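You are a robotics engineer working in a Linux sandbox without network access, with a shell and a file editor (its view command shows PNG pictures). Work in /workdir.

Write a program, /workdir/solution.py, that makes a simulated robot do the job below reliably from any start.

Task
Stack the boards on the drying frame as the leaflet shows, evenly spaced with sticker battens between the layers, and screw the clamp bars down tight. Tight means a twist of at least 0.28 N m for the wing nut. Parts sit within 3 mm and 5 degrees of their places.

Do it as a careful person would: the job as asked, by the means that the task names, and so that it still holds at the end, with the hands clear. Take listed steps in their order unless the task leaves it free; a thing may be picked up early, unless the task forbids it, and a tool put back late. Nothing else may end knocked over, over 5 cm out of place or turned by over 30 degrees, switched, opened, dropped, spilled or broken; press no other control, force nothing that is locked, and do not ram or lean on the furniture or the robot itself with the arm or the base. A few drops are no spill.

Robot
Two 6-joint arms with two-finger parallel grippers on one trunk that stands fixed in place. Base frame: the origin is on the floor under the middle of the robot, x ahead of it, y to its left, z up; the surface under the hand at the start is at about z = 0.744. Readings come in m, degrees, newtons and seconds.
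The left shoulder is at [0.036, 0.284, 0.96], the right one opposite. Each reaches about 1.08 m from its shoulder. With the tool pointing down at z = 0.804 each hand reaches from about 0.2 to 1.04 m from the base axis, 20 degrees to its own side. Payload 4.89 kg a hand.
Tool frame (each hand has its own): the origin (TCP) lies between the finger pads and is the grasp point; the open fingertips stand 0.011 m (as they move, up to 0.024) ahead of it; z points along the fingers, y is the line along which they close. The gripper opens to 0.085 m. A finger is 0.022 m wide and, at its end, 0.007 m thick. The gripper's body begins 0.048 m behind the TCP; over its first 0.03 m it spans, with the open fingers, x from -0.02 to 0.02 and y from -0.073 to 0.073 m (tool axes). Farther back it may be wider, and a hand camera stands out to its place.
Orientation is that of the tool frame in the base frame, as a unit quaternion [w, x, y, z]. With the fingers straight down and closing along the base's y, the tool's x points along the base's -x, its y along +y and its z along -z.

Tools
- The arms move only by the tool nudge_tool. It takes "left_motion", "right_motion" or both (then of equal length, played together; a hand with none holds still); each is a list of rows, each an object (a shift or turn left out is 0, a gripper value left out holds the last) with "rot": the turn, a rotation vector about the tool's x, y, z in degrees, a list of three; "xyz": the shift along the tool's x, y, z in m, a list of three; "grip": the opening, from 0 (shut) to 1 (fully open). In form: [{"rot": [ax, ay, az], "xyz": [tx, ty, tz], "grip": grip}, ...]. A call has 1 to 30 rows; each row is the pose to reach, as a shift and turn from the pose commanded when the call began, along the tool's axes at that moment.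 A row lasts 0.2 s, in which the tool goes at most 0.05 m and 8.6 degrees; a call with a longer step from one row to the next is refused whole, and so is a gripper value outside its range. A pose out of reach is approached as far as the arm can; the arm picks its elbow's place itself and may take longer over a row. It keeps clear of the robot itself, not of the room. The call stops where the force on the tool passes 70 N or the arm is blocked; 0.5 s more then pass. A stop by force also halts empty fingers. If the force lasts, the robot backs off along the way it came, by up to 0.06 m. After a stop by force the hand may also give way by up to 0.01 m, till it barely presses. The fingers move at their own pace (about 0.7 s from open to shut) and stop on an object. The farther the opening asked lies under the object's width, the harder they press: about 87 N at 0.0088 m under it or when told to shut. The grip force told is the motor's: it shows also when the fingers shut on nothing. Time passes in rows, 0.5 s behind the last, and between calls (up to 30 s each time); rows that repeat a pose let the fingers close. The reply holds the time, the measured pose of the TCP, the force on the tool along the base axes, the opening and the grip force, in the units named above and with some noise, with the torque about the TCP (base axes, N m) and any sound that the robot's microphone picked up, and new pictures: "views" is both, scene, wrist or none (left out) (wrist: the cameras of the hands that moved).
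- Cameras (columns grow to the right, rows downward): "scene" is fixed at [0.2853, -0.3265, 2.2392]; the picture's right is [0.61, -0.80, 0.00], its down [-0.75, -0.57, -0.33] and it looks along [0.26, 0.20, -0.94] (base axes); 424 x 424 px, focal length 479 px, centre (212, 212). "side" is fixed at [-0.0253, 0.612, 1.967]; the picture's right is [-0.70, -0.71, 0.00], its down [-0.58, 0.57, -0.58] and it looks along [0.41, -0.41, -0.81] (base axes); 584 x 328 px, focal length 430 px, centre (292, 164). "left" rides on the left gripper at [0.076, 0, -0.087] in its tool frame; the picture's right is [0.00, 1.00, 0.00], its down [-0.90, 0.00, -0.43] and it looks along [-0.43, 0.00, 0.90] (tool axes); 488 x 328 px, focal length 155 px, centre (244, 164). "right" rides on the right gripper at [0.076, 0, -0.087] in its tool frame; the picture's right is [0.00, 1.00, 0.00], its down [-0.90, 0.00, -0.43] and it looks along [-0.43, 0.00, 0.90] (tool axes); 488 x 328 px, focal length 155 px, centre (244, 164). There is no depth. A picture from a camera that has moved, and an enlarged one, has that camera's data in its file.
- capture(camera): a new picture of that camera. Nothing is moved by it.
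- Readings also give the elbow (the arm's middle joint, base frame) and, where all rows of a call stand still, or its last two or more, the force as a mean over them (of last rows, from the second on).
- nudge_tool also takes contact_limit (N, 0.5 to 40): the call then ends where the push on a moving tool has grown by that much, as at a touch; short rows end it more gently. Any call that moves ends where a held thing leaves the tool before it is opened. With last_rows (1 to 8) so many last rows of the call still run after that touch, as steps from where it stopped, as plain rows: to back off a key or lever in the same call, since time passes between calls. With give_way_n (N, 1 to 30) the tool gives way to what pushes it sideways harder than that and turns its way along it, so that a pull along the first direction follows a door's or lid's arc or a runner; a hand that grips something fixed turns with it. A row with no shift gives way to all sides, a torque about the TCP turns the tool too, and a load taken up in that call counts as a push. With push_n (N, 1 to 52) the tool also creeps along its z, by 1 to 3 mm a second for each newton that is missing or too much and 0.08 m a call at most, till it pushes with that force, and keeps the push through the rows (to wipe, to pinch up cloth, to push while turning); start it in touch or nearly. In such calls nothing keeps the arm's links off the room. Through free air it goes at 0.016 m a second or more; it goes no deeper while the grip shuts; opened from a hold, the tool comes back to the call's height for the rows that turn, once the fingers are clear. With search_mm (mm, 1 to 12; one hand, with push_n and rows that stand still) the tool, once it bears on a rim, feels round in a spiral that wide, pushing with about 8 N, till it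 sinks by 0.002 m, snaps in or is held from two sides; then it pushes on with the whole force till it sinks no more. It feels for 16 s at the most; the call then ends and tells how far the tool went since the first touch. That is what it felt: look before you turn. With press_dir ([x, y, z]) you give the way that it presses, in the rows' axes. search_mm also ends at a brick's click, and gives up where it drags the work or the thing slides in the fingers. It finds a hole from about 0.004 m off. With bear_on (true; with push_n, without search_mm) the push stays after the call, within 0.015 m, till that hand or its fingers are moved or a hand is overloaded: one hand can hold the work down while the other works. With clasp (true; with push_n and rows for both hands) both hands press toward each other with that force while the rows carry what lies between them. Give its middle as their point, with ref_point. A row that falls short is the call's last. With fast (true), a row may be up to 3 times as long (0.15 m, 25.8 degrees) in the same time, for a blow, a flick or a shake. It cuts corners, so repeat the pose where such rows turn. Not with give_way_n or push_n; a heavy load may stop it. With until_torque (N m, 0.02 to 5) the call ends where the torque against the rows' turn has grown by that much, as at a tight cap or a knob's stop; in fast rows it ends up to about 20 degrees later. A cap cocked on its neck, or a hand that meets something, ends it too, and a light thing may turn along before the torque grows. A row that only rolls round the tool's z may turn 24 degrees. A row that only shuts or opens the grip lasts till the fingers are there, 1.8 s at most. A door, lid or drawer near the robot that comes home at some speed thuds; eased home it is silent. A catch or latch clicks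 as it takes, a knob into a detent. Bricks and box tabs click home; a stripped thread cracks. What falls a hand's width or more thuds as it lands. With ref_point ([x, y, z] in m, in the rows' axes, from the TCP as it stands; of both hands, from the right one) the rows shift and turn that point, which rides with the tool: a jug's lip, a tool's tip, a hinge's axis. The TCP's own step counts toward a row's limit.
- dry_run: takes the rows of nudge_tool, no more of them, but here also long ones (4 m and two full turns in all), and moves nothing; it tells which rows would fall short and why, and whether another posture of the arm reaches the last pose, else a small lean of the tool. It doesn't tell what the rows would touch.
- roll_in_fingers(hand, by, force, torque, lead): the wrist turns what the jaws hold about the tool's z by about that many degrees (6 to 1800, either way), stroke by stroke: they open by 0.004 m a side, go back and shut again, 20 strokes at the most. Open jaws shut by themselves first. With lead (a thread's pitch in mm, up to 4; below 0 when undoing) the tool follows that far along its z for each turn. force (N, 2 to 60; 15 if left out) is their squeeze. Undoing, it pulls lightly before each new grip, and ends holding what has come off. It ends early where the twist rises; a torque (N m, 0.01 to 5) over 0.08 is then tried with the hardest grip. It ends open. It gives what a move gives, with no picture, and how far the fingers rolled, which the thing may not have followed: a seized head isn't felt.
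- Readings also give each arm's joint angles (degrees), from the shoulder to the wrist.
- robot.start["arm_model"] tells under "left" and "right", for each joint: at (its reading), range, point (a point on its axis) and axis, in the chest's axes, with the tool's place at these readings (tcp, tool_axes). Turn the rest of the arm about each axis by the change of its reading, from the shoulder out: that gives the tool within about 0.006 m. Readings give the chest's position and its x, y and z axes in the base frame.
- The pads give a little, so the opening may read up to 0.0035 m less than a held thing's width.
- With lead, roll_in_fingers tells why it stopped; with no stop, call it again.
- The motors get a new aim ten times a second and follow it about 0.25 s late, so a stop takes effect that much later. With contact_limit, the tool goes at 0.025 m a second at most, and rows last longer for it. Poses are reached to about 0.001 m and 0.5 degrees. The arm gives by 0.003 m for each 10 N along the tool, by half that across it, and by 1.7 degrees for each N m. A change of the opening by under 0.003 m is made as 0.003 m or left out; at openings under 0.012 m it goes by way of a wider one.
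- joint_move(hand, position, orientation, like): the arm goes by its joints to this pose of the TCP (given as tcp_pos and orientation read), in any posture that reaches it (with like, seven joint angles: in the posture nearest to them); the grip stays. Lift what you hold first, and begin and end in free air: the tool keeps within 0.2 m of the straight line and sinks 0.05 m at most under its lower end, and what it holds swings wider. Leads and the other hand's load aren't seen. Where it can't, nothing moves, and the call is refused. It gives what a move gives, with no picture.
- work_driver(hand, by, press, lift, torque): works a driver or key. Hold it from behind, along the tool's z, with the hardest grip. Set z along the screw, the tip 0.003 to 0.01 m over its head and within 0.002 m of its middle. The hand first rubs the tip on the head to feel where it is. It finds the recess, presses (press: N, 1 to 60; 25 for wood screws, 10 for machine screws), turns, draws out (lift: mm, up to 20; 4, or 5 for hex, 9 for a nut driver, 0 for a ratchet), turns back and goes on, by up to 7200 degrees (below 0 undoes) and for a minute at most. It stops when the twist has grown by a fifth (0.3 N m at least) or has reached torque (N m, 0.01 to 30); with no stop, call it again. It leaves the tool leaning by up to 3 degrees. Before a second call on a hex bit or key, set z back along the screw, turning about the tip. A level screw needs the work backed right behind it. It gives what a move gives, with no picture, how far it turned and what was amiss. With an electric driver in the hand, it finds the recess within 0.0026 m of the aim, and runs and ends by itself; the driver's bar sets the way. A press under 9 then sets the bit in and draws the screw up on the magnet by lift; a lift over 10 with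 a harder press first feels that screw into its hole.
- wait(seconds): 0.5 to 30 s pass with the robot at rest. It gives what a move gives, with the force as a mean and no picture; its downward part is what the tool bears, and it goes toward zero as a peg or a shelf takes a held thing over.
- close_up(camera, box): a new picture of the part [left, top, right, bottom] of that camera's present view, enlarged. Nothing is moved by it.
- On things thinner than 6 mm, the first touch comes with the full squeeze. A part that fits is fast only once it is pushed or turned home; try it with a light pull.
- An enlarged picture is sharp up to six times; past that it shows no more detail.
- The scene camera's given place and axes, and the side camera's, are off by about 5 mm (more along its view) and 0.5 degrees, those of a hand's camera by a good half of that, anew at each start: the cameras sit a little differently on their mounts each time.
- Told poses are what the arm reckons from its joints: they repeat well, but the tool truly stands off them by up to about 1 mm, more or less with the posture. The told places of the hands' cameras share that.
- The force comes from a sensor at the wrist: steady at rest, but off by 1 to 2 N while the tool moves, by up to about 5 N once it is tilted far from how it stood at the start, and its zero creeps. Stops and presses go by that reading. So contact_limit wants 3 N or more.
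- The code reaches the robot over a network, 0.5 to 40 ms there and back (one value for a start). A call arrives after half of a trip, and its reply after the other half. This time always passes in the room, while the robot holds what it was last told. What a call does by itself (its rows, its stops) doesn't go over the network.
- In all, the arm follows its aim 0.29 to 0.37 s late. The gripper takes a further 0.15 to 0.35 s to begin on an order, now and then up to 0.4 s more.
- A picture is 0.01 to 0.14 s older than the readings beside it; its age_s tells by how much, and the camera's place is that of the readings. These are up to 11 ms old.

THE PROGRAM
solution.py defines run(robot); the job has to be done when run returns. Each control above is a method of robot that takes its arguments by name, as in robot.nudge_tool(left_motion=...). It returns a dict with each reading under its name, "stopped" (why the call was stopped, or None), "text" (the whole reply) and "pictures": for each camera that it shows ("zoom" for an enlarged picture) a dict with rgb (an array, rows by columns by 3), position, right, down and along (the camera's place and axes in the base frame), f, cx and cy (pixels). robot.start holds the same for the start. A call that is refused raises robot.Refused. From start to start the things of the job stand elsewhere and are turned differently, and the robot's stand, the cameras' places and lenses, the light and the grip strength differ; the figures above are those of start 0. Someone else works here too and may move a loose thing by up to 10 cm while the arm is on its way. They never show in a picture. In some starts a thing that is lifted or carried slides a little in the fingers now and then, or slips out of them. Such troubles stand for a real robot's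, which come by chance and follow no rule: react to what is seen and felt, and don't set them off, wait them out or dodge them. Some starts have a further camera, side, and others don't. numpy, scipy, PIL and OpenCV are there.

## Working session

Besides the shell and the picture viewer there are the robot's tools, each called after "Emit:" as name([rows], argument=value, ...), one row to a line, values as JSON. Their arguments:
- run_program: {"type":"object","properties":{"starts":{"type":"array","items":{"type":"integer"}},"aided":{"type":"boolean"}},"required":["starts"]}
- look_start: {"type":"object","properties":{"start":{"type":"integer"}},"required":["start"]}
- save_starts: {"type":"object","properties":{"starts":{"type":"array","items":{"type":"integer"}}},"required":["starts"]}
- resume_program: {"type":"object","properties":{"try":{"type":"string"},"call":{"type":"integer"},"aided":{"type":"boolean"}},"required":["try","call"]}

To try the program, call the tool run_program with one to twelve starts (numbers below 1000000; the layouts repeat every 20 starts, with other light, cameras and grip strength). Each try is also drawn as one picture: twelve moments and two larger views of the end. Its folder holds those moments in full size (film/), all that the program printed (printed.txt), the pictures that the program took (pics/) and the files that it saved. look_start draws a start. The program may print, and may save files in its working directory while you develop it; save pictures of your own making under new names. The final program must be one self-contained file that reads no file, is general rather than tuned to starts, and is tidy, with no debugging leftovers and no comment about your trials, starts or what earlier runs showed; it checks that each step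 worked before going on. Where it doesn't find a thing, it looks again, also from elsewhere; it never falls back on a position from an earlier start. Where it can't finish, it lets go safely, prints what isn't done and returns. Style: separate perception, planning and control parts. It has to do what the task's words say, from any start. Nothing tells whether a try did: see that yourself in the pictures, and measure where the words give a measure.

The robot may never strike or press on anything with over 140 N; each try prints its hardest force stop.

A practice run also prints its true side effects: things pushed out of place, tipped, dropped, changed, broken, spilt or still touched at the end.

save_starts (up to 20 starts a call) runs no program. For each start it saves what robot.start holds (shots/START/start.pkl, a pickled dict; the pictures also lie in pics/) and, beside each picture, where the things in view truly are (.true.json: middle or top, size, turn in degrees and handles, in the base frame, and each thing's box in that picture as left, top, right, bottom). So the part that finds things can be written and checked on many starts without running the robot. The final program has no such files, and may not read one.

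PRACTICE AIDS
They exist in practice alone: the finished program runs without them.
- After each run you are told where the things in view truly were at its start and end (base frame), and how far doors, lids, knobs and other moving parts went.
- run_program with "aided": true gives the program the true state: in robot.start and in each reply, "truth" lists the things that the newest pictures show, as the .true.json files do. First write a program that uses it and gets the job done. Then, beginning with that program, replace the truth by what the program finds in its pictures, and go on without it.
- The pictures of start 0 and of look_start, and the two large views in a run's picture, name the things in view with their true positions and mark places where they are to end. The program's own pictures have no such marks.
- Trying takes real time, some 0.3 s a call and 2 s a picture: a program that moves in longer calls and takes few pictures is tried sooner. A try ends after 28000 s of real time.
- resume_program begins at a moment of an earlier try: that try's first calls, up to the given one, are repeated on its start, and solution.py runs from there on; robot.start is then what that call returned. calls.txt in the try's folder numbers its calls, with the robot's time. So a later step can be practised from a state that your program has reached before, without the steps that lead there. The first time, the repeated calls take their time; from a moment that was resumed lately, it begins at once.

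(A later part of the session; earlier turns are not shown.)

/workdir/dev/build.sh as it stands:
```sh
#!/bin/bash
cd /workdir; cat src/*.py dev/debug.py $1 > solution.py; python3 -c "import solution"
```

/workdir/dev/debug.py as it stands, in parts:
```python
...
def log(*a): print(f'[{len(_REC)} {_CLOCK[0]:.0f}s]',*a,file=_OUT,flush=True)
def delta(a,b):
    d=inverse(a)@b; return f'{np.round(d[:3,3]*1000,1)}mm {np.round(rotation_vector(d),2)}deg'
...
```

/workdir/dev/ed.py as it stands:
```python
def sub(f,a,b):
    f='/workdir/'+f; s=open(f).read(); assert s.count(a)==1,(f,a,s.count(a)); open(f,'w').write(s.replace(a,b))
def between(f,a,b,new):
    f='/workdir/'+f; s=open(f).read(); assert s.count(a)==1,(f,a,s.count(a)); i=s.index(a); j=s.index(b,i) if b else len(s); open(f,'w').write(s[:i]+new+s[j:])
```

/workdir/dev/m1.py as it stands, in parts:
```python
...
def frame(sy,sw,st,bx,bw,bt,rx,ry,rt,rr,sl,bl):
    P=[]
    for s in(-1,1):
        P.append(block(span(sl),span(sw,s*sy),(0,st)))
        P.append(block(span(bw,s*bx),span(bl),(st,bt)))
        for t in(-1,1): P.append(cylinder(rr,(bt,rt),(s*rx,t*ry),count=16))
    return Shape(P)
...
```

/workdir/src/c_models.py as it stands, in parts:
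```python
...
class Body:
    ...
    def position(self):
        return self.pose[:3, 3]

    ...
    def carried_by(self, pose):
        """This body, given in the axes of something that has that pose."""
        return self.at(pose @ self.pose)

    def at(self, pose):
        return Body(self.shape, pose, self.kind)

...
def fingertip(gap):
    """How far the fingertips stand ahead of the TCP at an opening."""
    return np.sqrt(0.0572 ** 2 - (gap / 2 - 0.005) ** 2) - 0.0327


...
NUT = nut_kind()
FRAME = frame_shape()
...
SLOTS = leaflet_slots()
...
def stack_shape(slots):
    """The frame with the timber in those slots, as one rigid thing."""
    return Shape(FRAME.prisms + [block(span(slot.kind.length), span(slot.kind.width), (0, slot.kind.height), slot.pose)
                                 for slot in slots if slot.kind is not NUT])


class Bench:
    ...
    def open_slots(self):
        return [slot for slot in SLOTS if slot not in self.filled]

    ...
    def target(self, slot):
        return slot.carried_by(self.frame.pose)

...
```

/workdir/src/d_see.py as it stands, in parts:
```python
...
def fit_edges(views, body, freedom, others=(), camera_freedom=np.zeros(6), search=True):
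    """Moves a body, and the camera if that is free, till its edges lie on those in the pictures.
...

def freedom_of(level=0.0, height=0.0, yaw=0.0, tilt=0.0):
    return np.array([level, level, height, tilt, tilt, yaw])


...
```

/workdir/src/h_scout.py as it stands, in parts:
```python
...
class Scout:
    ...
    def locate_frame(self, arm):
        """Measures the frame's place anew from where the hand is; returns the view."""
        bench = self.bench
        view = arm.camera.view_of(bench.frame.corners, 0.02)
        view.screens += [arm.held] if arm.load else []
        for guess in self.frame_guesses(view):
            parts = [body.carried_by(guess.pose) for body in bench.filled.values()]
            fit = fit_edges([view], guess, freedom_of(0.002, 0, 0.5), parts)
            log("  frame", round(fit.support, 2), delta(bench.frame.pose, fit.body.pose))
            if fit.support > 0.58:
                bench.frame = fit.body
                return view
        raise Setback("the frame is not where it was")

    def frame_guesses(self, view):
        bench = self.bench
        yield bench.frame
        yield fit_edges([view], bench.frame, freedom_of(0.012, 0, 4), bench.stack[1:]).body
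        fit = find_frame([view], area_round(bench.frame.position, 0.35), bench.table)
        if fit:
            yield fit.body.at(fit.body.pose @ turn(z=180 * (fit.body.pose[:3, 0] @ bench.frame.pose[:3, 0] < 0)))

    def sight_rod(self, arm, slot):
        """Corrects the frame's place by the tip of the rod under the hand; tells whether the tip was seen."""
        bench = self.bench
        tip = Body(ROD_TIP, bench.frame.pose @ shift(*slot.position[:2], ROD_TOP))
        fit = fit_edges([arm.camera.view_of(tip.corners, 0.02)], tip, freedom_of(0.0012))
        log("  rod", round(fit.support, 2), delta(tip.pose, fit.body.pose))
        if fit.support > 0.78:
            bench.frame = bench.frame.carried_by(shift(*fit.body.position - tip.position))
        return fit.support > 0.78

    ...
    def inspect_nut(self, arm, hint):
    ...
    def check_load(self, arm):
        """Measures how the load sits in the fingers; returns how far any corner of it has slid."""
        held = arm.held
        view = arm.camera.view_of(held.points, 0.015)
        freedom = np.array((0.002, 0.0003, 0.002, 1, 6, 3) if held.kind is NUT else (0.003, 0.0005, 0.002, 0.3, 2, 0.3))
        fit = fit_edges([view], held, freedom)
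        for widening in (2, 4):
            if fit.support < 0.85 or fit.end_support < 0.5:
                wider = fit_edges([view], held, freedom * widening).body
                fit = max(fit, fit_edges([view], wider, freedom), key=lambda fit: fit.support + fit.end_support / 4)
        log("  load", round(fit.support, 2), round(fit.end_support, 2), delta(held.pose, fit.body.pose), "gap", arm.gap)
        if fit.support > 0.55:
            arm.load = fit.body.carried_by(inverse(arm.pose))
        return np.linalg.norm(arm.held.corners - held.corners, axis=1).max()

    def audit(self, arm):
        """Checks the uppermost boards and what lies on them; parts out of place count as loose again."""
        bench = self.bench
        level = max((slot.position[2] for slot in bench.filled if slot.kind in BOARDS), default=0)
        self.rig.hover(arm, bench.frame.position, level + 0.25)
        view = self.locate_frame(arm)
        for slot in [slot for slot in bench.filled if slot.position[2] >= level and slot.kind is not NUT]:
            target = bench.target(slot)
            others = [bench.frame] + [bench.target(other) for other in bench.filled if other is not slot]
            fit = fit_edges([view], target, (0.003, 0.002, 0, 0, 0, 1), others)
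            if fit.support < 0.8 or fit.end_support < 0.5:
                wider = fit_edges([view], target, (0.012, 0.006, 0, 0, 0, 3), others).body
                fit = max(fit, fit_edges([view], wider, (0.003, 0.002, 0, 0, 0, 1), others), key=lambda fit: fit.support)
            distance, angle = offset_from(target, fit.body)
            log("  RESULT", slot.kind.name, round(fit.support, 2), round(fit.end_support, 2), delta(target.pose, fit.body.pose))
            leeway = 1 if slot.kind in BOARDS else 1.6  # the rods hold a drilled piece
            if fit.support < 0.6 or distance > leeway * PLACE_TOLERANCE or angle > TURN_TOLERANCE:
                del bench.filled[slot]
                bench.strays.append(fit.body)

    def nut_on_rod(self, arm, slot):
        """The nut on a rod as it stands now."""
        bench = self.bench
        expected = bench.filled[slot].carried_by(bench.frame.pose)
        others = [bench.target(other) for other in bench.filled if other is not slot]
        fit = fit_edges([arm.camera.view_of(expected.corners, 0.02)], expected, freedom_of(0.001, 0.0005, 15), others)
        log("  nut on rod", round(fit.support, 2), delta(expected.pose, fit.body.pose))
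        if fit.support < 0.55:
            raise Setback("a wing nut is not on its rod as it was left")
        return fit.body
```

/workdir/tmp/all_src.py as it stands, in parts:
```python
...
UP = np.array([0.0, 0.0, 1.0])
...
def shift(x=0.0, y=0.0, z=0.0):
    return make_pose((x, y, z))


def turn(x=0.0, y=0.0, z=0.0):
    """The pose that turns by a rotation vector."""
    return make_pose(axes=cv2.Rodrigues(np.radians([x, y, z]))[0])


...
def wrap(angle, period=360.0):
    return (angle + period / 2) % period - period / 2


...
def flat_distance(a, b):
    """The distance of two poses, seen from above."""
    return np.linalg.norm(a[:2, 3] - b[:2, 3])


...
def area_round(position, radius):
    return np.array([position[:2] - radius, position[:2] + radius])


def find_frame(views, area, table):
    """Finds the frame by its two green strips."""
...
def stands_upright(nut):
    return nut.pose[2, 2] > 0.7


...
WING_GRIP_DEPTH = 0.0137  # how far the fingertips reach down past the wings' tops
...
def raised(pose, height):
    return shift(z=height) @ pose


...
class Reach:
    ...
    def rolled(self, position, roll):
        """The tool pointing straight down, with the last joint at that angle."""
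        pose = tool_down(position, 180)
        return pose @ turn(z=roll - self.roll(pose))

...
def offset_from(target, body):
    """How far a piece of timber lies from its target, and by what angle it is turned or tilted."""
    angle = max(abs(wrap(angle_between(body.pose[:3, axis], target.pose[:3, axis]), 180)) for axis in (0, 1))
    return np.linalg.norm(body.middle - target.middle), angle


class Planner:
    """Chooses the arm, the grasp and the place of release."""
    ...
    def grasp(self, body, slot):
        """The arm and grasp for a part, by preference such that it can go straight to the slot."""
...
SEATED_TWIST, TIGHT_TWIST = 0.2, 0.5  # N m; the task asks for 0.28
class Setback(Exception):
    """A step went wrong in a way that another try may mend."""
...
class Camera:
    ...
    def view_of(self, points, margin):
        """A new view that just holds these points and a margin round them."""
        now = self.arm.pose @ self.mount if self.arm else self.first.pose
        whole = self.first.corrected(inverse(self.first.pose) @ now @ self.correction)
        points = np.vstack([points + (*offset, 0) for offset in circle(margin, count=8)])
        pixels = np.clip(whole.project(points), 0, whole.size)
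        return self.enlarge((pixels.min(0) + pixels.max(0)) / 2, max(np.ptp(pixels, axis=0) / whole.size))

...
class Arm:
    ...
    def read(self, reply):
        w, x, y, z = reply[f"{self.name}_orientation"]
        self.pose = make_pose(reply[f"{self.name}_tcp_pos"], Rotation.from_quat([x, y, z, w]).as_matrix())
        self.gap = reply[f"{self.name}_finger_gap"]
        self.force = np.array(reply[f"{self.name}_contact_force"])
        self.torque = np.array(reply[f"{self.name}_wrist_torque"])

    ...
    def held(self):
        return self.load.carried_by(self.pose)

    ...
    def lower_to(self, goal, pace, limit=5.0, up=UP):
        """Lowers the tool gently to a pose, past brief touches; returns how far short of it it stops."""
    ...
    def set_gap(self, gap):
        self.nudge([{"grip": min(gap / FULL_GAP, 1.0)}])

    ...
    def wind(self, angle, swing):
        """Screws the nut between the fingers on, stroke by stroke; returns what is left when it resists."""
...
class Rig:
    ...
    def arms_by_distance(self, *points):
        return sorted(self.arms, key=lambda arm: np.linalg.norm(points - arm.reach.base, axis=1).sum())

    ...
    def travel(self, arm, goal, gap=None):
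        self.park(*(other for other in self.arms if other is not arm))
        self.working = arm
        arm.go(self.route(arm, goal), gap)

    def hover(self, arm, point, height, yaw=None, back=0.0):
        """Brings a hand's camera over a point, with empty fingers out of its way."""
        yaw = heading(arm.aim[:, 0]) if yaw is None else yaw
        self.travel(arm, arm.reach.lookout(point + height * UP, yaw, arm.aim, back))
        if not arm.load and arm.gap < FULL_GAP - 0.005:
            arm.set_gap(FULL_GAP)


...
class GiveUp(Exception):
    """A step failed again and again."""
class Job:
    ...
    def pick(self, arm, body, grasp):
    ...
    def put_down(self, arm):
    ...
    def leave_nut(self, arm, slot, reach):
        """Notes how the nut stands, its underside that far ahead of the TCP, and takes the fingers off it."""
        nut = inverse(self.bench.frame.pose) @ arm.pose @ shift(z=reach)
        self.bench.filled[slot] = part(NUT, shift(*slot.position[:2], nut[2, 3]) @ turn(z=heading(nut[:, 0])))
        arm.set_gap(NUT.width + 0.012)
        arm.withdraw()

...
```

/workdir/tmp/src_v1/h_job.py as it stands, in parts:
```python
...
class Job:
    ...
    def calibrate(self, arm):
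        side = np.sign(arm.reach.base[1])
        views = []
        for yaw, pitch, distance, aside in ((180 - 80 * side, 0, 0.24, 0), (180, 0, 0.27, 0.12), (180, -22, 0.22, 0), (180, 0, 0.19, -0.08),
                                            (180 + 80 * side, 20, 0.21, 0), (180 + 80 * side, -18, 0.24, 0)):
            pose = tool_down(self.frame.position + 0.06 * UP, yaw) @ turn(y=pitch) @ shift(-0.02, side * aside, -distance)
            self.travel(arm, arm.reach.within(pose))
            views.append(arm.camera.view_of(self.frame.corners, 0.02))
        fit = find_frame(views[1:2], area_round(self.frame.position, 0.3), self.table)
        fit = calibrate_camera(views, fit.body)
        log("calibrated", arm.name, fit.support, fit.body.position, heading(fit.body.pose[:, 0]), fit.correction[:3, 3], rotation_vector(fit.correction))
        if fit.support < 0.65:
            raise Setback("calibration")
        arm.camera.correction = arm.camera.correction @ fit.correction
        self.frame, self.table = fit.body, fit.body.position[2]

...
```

```bash
cd /workdir; python3 - <<'E'
exec(open('dev/ed.py').read())
S='src/h_scout.py'
sub('src/d_see.py','''def freedom_of(''','''def refit(view, body, freedom, others=()):
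    """Fits a body near where it is expected, and searches more widely if that does not convince."""
    fit = fit_edges([view], body, freedom, others)
    for widening in (2, 4):
        if fit.support < 0.82 or fit.end_support < 0.5:
            wider = fit_edges([view], body, np.multiply(freedom, widening), others).body
            fit = max(fit, fit_edges([view], wider, freedom, others), key=lambda fit: fit.support + fit.end_support / 4)
    return fit


def freedom_of(''')
between(S,'        for guess in self.frame_guesses(view):','    def sight_rod','''        for guess in self.frame_guesses(view):
            whole = refit(view, Body(stack_shape(tuple(bench.filled)), guess), freedom_of(0.003, 0, 1))
            parts = [body.carried_by(whole.body.pose) for body in bench.filled.values()]
            fit = fit_edges([view], Body(FRAME, whole.body.pose), freedom_of(0.0007, 0, 0.2), parts, search=False)
            log("  frame", round(whole.support, 2), round(fit.support, 2), delta(bench.frame.pose, fit.body.pose))
            if whole.support + fit.support > 1.2:
                bench.frame = fit.body
                return view
        raise Setback("the frame is not where it was")

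    def frame_guesses(self, view):
        last = self.bench.frame
        yield last.pose
        fit = find_frame([view], area_round(last.position, 0.35), self.bench.table)
        if fit:
            yield fit.body.pose @ turn(z=180 * (fit.body.pose[:3, 0] @ last.pose[:3, 0] < 0))

''')
between(S,'        freedom = np.array((0.002, 0.0003','        log("  load"','''        freedom = (0.002, 0.0003, 0.002, 1, 6, 3) if held.kind is NUT else (0.003, 0.0005, 0.002, 0.3, 2, 0.3)
        fit = refit(view, held, freedom)
''')
between(S,'            fit = fit_edges([view], target, (0.003','            distance, angle = offset_from(target, fit.body)','''            fit = refit(view, target, (0.003, 0.002, 0, 0, 0, 1), others)
''')
sub(S,'fit = fit_edges([arm.camera.view_of(expected.corners, 0.02)], expected, freedom_of(0.001, 0.0005, 15), others)','fit = refit(arm.camera.view_of(expected.corners, 0.02), expected, freedom_of(0.001, 0.0005, 15), others)')
sub(S,'''        if fit.support < 0.55:
            raise Setback("a wing nut''','''        if fit.support < 0.65:
            raise Setback("a wing nut''')
E
cat > dev/r4.py <<'E'
def _st(tag,arm): log(tag, round(arm.reach.roll(arm.pose), 2), arm.force, arm.torque, arm.gap, arm.pose[:3,3])
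_fill=Job.fill_next_slot
def _f(job):
    if job.bench.open_slots[0].kind is NUT:
        Job.fill_next_slot=_fill
        try: _expA(job)
        except Exception: log(_tb.format_exc())
    _fill(job)
Job.fill_next_slot=_f
def _expA(job):
    global SQUEEZE
    b=job.bench; slot=SLOTS[15]; keep=Planner.rests
    Planner.rests=lambda s,arm,spot,upright: [] if upright else keep(s,arm,spot,upright)
    V=[(0.002,0,0.014),(0.002,0.002,0.006),(0.0045,0.002,0.006),(0.0095,0.002,0.006)]*3
    try:
        lying=[n for n in b.loose if n.kind is NUT and not stands_upright(n)]
        nut=max(lying,key=lambda n:flat_distance(n.pose,b.frame.pose))
        for sq,deep,op in [(0.0095,0,0.014)]+V:
            arm=job.rig.arms_by_distance(nut.position)[0]
            nut=job.scout.inspect_nut(arm,nut); b.misses.clear()
            tipped=abs(nut.pose[2,1])>0.25
            if stands_upright(nut): break
            arm,g=job.planner.grasp(nut,SLOTS[15] if (b.target(SLOTS[15]).position[1]>b.frame.position[1])==(arm.name=='left') else SLOTS[18])
            if tipped: g.pose=raised(g.pose,-deep); g.opening=g.width+op
            SQUEEZE=sq
            try: job.pick(arm,nut,g); ok=True
            except Setback as e: ok=False; log('fail',e)
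            log('EXPA',tipped,sq,deep,op,ok,arm.gap)
            if ok:
                try: job.put_down(arm); nut=b.loose[-1]
                except Dropped as e: log('EXPA dropped'); nut=e.body.at(shift(*e.body.position[:2],b.table))
    finally: Planner.rests=keep; SQUEEZE=0.0095; b.misses.clear()
def _grab(job,slot,roll0=-30):
    bench=job.bench; arm=job.rig.arms_by_distance(bench.target(slot).position)[0]
    job.rig.hover(arm, (bench.target(slot).position + bench.frame.position) / 2, 0.27)
    job.scout.locate_frame(arm); nut = job.scout.nut_on_rod(arm, slot)
    roll = wrap(arm.reach.roll(nut.pose @ turn(x=180)) -roll0, 180) + roll0
    reach = NUT.height - WING_GRIP_DEPTH + fingertip(NUT.width)
    pose = arm.reach.rolled(nut.position + reach * UP, roll)
    job.rig.travel(arm, raised(pose, 0.025), NUT.width + 0.012); arm.lower_to(pose, 0.004)
    return arm,reach
def _rif(robot,arm,**k):
    r=robot.roll_in_fingers(hand=arm.name,**k); arm.read(r); arm.aim=arm.pose; _st(f'rif {k}',arm); log({a:b for a,b in r.items() if not a.startswith(('left','right','chest','text'))}); return r
_tighten=Job.tighten
def _t(job,slot):
    Job.tighten=_tighten
    for i in range(4):
        try: _expB(job,i)
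        except Exception: log(_tb.format_exc())
    raise GiveUp('end of experiment')
Job.tighten=_t
def _expB(job,i):
    global SQUEEZE,SEATED_TWIST
    slot=SLOTS[15+i]; arm,reach=_grab(job,slot); _st(f'EXPB {i}',arm)
    try:
        if i in (0,3):
            for _ in range(3):
                r=_rif(job.robot,arm,by=900,force=30,torque=0.4,lead=1.25)
                if r['stopped'] or r.get('fingers rolled',0)<890: break
        else:
            SQUEEZE=0.003 if i==1 else 0.005; SEATED_TWIST=0.4
            arm.wind(900,4); _st('wound',arm)
        arm.set_gap(NUT.width-0.004); _st('grip',arm)
        for k in range(8):
            arm.roll(0.5,1); _st('on',arm)
            if arm.torque[2]>0.35: break
        for k in range(8): arm.roll(-0.4,1); _st('off',arm)
        for k in range(12):
            arm.roll(0.6,1); _st('on',arm)
            if arm.torque[2]>0.6: break
    finally: job.leave_nut(arm,slot,reach)
E
dev/build.sh dev/r4.py
```

```text
(no output)
```

Emit:
run_program(starts=[7,8,9,14])

```text
start 7: the program ran to its end; ended at 1854 s after 1503 calls; force stops 0; side effects: none; picture: runs/025_start7/film.png
truly, at the start (base frame, m): drying frame middle [0.662, -0.065, 0.811], turned -90.0 degrees; dark board middle [0.48, 0.334, 0.74], turned -107.0 degrees; dark board middle [0.771, 0.271, 0.74], turned -99.0 degrees; dark board middle [0.358, -0.363, 0.74], turned -98.0 degrees; sticker batten middle [0.504, -0.351, 0.738], turned -103.0 degrees; sticker batten middle [0.549, -0.403, 0.738], turned -103.0 degrees; orange board middle [0.551, 0.3, 0.74], turned -100.0 degrees; orange board middle [0.69, 0.297, 0.74], turned -100.0 degrees; orange board middle [0.936, 0.28, 0.74], turned -99.0 degrees; sticker batten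 middle [0.604, -0.398, 0.738], turned -96.0 degrees; sticker batten middle [0.671, -0.425, 0.738], turned -99.0 degrees; pale board middle [0.624, 0.287, 0.74], turned -100.0 degrees; pale board middle [0.846, 0.303, 0.74], turned -100.0 degrees; pale board middle [0.44, -0.372, 0.74], turned -101.0 degrees; clamp bar middle [0.732, -0.4, 0.742], turned -98.0 degrees; clamp bar middle [0.781, -0.427, 0.742], turned -100.0 degrees
truly, at the end (base frame, m): drying frame middle [0.662, -0.065, 0.811], turned -90.0 degrees; dark board middle [0.662, -0.065, 0.786], turned -90.0 degrees; dark board middle [0.6, -0.065, 0.786], turned -91.0 degrees; dark board middle [0.726, -0.065, 0.786], turned -90.0 degrees; sticker batten middle [0.662, -0.175, 0.802], turned 180.0 degrees; sticker batten middle [0.662, -0.175, 0.834], turned 179.0 degrees; orange board middle [0.6, -0.065, 0.818], turned -90.0 degrees; orange board middle [0.663, -0.065, 0.818], turned -90.0 degrees; orange board middle [0.725, -0.066, 0.818], turned -90.0 degrees; sticker batten middle [0.664, 0.045, 0.802], turned -1.0 degrees; sticker batten middle [0.664, 0.045, 0.834], turned 0.0 degrees; pale board middle [0.662, -0.064, 0.85], turned -90.0 degrees; pale board middle [0.725, -0.066, 0.85], turned -90.0 degrees; pale board middle [0.6, -0.065, 0.85], turned -91.0 degrees; clamp bar middle [0.661, -0.175, 0.87], turned -1.0 degrees; clamp bar middle [0.663, 0.045, 0.87], turned 0.0 degrees
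Setback: the dark board is no longer where it was
Setback: the wing nut could not be turned right side up
Setback: the wing nut could not be turned right side up
Setback: the wing nut could not be turned right side up
Setback: the wing nut could not be turned right side up
Setback: the wing nut could not be turned right side up
Setback: the wing nut could not be turned right side up
Setback: the wing nut could not be turned right side up
Setback: the wing nut could not be turned right side up
Giving up: the wing nut could not be turned right side up
Not done. Not in place: wing nut, wing nut, wing nut, wing nut. Tight wing nuts: 0.

start 8: the program ran to its end; ended at 694 s after 417 calls; force stops 0; side effects: none; picture: runs/025_start8/film.png
truly, at the start (base frame, m): drying frame middle [0.518, 0.0, 0.81], turned -98.0 degrees; dark board middle [0.306, 0.356, 0.739], turned -93.0 degrees; dark board middle [0.607, 0.338, 0.739], turned -91.0 degrees; dark board middle [0.244, -0.346, 0.739], turned -93.0 degrees; sticker batten middle [0.39, -0.313, 0.737], turned -92.0 degrees; sticker batten middle [0.461, -0.319, 0.737], turned -89.0 degrees; orange board middle [0.387, 0.359, 0.739], turned -92.0 degrees; orange board middle [0.522, 0.392, 0.739], turned -94.0 degrees; orange board middle [0.755, 0.308, 0.739], turned -95.0 degrees; sticker batten middle [0.513, -0.312, 0.737], turned -93.0 degrees; sticker batten middle [0.554, -0.341, 0.737], turned -95.0 degrees; pale board middle [0.452, 0.368, 0.739], turned -93.0 degrees; pale board middle [0.679, 0.339, 0.739], turned -92.0 degrees; pale board middle [0.322, -0.338, 0.739], turned -89.0 degrees; clamp bar middle [0.618, -0.331, 0.741], turned -94.0 degrees; clamp bar middle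 [0.737, -0.311, 0.741], turned -78.0 degrees
truly, at the end (base frame, m): drying frame middle [0.518, 0.0, 0.81], turned -98.0 degrees; dark board middle [0.579, -0.008, 0.785], turned -98.0 degrees; dark board middle [0.518, 0.0, 0.785], turned -98.0 degrees; dark board middle [0.458, 0.009, 0.785], turned -98.0 degrees; sticker batten middle [0.503, -0.109, 0.833], turned -8.0 degrees; sticker batten middle [0.534, 0.109, 0.801], turned -8.0 degrees; orange board middle [0.518, 0.0, 0.817], turned -98.0 degrees; orange board middle [0.58, -0.009, 0.817], turned -98.0 degrees; orange board middle [0.456, 0.008, 0.817], turned -98.0 degrees; sticker batten middle [0.502, -0.314, 0.742], turned -88.0 degrees; sticker batten middle [0.503, -0.109, 0.801], turned -8.0 degrees; pale board middle [0.452, 0.368, 0.739], turned -93.0 degrees; pale board middle [0.679, 0.339, 0.739], turned -92.0 degrees; pale board middle [0.322, -0.338, 0.739], turned -89.0 degrees; clamp bar middle [0.618, -0.331, 0.741], turned -94.0 degrees; clamp bar middle [0.737, -0.311, 0.741], turned -78.0 degrees
Setback: the dark board slipped out of the fingers
Setback: the sticker batten slipped out of the fingers
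Setback: the fingers met something beside the sticker batten
Giving up: no sticker batten was found that the fingers can get at
Not done. Not in place: sticker batten, pale board, pale board, pale board, clamp bar, clamp bar, wing nut, wing nut, wing nut, wing nut. Tight wing nuts: 0.

start 9: the program ran to its end; ended at 746 s after 526 calls; force stops 0; side effects: none; picture: runs/025_start9/film.png
truly, at the start (base frame, m): drying frame middle [0.537, -0.001, 0.827], turned -92.0 degrees; dark board middle [0.318, 0.352, 0.756], turned -93.0 degrees; dark board middle [0.618, 0.343, 0.756], turned -92.0 degrees; dark board middle [0.255, -0.349, 0.756], turned -92.0 degrees; sticker batten middle [0.418, -0.376, 0.754], turned -91.0 degrees; sticker batten middle [0.487, -0.297, 0.754], turned -93.0 degrees; orange board middle [0.402, 0.331, 0.756], turned -93.0 degrees; orange board middle [0.54, 0.378, 0.756], turned -98.0 degrees; orange board middle [0.741, 0.253, 0.756], turned -94.0 degrees; sticker batten middle [0.525, -0.337, 0.754], turned -94.0 degrees; sticker batten middle [0.573, -0.39, 0.754], turned -94.0 degrees; pale board middle [0.465, 0.343, 0.756], turned -93.0 degrees; pale board middle [0.687, 0.329, 0.756], turned -94.0 degrees; pale board middle [0.361, -0.345, 0.756], turned -94.0 degrees; clamp bar middle [0.645, -0.341, 0.758], turned -98.0 degrees; clamp bar middle [0.703, -0.349, 0.758], turned -94.0 degrees
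truly, at the end (base frame, m): drying frame middle [0.537, -0.001, 0.827], turned -92.0 degrees; dark board middle [0.536, -0.001, 0.802], turned -92.0 degrees; dark board middle [0.474, 0.002, 0.802], turned -92.0 degrees; dark board middle [0.598, -0.003, 0.802], turned 88.0 degrees; sticker batten middle [0.418, -0.376, 0.754], turned -91.0 degrees; sticker batten middle [0.532, -0.112, 0.818], turned -2.0 degrees; orange board middle [0.537, -0.002, 0.834], turned -93.0 degrees; orange board middle [0.474, 0.001, 0.834], turned -93.0 degrees; orange board middle [0.505, -0.3, 0.756], turned -92.0 degrees; sticker batten middle [0.542, 0.109, 0.818], turned -2.0 degrees; sticker batten middle [0.573, -0.39, 0.754], turned -94.0 degrees; pale board middle [0.465, 0.343, 0.756], turned -93.0 degrees; pale board middle [0.687, 0.329, 0.756], turned -94.0 degrees; pale board middle [0.361, -0.345, 0.756], turned -94.0 degrees; clamp bar middle [0.645, -0.341, 0.758], turned -98.0 degrees; clamp bar middle [0.703, -0.349, 0.758], turned -94.0 degrees
Setback: the dark board is no longer where it was
Setback: the orange board does not go down into its place
Giving up: no orange board was found that the fingers can get at
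Not done. Not in place: orange board, sticker batten, sticker batten, pale board, pale board, pale board, clamp bar, clamp bar, wing nut, wing nut, wing nut, wing nut. Tight wing nuts: 0.

start 14: the program ran to its end; ended at 2299 s after 1411 calls; force stops 0; side effects: none; picture: runs/025_start14/film.png
truly, at the start (base frame, m): drying frame middle [0.621, 0.027, 0.826], turned -86.0 degrees; dark board middle [0.402, 0.343, 0.755], turned -95.0 degrees; dark board middle [0.709, 0.378, 0.755], turned -88.0 degrees; dark board middle [0.366, -0.294, 0.755], turned -96.0 degrees; sticker batten middle [0.516, -0.326, 0.753], turned -94.0 degrees; sticker batten middle [0.575, -0.284, 0.753], turned -92.0 degrees; orange board middle [0.499, 0.487, 0.755], turned -94.0 degrees; orange board middle [0.626, 0.392, 0.755], turned -93.0 degrees; orange board middle [0.848, 0.368, 0.755], turned -95.0 degrees; sticker batten middle [0.635, -0.297, 0.753], turned -93.0 degrees; sticker batten middle [0.687, -0.3, 0.753], turned -93.0 degrees; pale board middle [0.56, 0.36, 0.755], turned -93.0 degrees; pale board middle [0.783, 0.371, 0.755], turned -93.0 degrees; pale board middle [0.445, -0.329, 0.755], turned -90.0 degrees; clamp bar middle [0.733, -0.288, 0.757], turned -94.0 degrees; clamp bar middle [0.919, -0.292, 0.757], turned -112.0 degrees
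truly, at the end (base frame, m): drying frame middle [0.619, 0.027, 0.826], turned -85.0 degrees; dark board middle [0.619, 0.026, 0.801], turned -85.0 degrees; dark board middle [0.557, 0.021, 0.801], turned -86.0 degrees; dark board middle [0.68, 0.031, 0.801], turned -86.0 degrees; sticker batten middle [0.612, 0.137, 0.848], turned 4.0 degrees; sticker batten middle [0.628, -0.082, 0.817], turned -175.0 degrees; orange board middle [0.681, 0.033, 0.832], turned -86.0 degrees; orange board middle [0.619, 0.028, 0.832], turned -86.0 degrees; orange board middle [0.558, 0.022, 0.833], turned -85.0 degrees; sticker batten middle [0.612, 0.136, 0.816], turned 4.0 degrees; sticker batten middle [0.629, -0.082, 0.848], turned 4.0 degrees; pale board middle [0.62, 0.029, 0.864], turned -86.0 degrees; pale board middle [0.558, 0.022, 0.864], turned -86.0 degrees; pale board middle [0.68, 0.033, 0.864], turned -85.0 degrees; clamp bar middle [0.629, -0.082, 0.884], turned -175.0 degrees; clamp bar middle [0.612, 0.137, 0.884], turned 5.0 degrees
Setback: the sticker batten does not go down into its place
Setback: the sticker batten does not go down into its place
Setback: the orange board is no longer where it was
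Setback: the fingers met something beside the sticker batten
Setback: the sticker batten does not go down into its place
Giving up: end of experiment
Not done. Not in place: nothing. Tight wing nuts: 0.
```

```bash
cd /workdir; cat > dev/L <<'E'
#!/bin/bash
# L run from to
awk -v a=$2 -v b=$3 '{n=substr($1,2)+0} n>=a&&n<=b' /workdir/runs/$1/out.txt | sed 's/np.float64//g; s/  */ /g' | cut -c1-${4:-170}
E
chmod +x dev/L; grep -n "SETBACK\|DROPPED\|GIVEUP\|END" runs/025_start{8,9,14}/out.txt | cut -c1-200; grep -h "EXPA\|Error" runs/025_start{7,14}/out.txt
```

```text
runs/025_start8/out.txt:56:[148 254s] SETBACK the dark board slipped out of the fingers [0.3049 0.306  0.9434]
runs/025_start8/out.txt:57:[155 262s] DROPPED [0.3047 0.3561 0.9144] (148, 155)
runs/025_start8/out.txt:81:[200 334s] SETBACK the sticker batten slipped out of the fingers [ 0.5149 -0.287   0.7967]
runs/025_start8/out.txt:82:[207 343s] DROPPED [ 0.5133 -0.3127  0.7706] (200, 207)
runs/025_start8/out.txt:111:[255 418s] SETBACK the fingers met something beside the sticker batten [ 0.462  -0.2944  0.7711]
runs/025_start8/out.txt:186:[416 687s] GIVEUP no sticker batten was found that the fingers can get at
runs/025_start8/out.txt:187:[417 694s] END real 472 cpu 79
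runs/025_start9/out.txt:39:[105 190s] SETBACK the dark board is no longer where it was [ 0.2622 -0.298   0.8165]
runs/025_start9/out.txt:230:[364 440s] SETBACK the orange board does not go down into its place [0.5394 0.0481 0.8566]
runs/025_start9/out.txt:303:[525 739s] GIVEUP no orange board was found that the fingers can get at
runs/025_start9/out.txt:304:[526 746s] END real 550 cpu 103
runs/025_start14/out.txt:67:[169 288s] SETBACK the sticker batten does not go down into its place [ 0.6042 -0.0851  0.8369]
runs/025_start14/out.txt:122:[262 428s] SETBACK the sticker batten does not go down into its place [0.5887 0.1359 0.8358]
runs/025_start14/out.txt:164:[340 549s] SETBACK the orange board is no longer where it was [0.8432 0.3175 0.8129]
runs/025_start14/out.txt:199:[406 659s] SETBACK the fingers met something beside the sticker batten [ 0.6861 -0.2757  0.779 ]
runs/025_start14/out.txt:228:[453 716s] SETBACK the sticker batten does not go down into its place [ 0.604  -0.0844  0.9315]
runs/025_start14/out.txt:792:[1410 2293s] GIVEUP end of experiment
runs/025_start14/out.txt:793:[1411 2299s] END real 1901 cpu 82
[479 770s] EXPA False 0.0095 0 0.014 True 0.042
[502 813s] EXPA True 0.002 0 0.014 True 0.0408
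[649 998s] EXPA True 0.0095 0 0.014 True 0.0405
ValueError: max() iterable argument is empty
ValueError: max() iterable argument is empty
ValueError: max() iterable argument is empty
ValueError: max() iterable argument is empty
ValueError: max() iterable argument is empty
ValueError: max() iterable argument is empty
[671 1049s] EXPA False 0.0095 0 0.014 True 0.042
[693 1081s] EXPA True 0.002 0 0.014 True 0.0408
[717 1112s] EXPA True 0.002 0.002 0.006 True 0.0404
[741 1141s] EXPA True 0.0045 0.002 0.006 True 0.0404
[765 1171s] EXPA True 0.0095 0.002 0.006 True 0.0404
[788 1200s] EXPA True 0.002 0 0.014 True 0.0404
[812 1231s] EXPA True 0.002 0.002 0.006 True 0.0408
[836 1260s] EXPA True 0.0045 0.002 0.006 True 0.0404
[860 1290s] EXPA True 0.0095 0.002 0.006 True 0.0404
[883 1318s] EXPA True 0.002 0 0.014 True 0.0404
[907 1346s] EXPA True 0.002 0.002 0.006 True 0.0404
[931 1376s] EXPA True 0.0045 0.002 0.006 True 0.0408
[955 1405s] EXPA True 0.0095 0.002 0.006 True 0.0408
```

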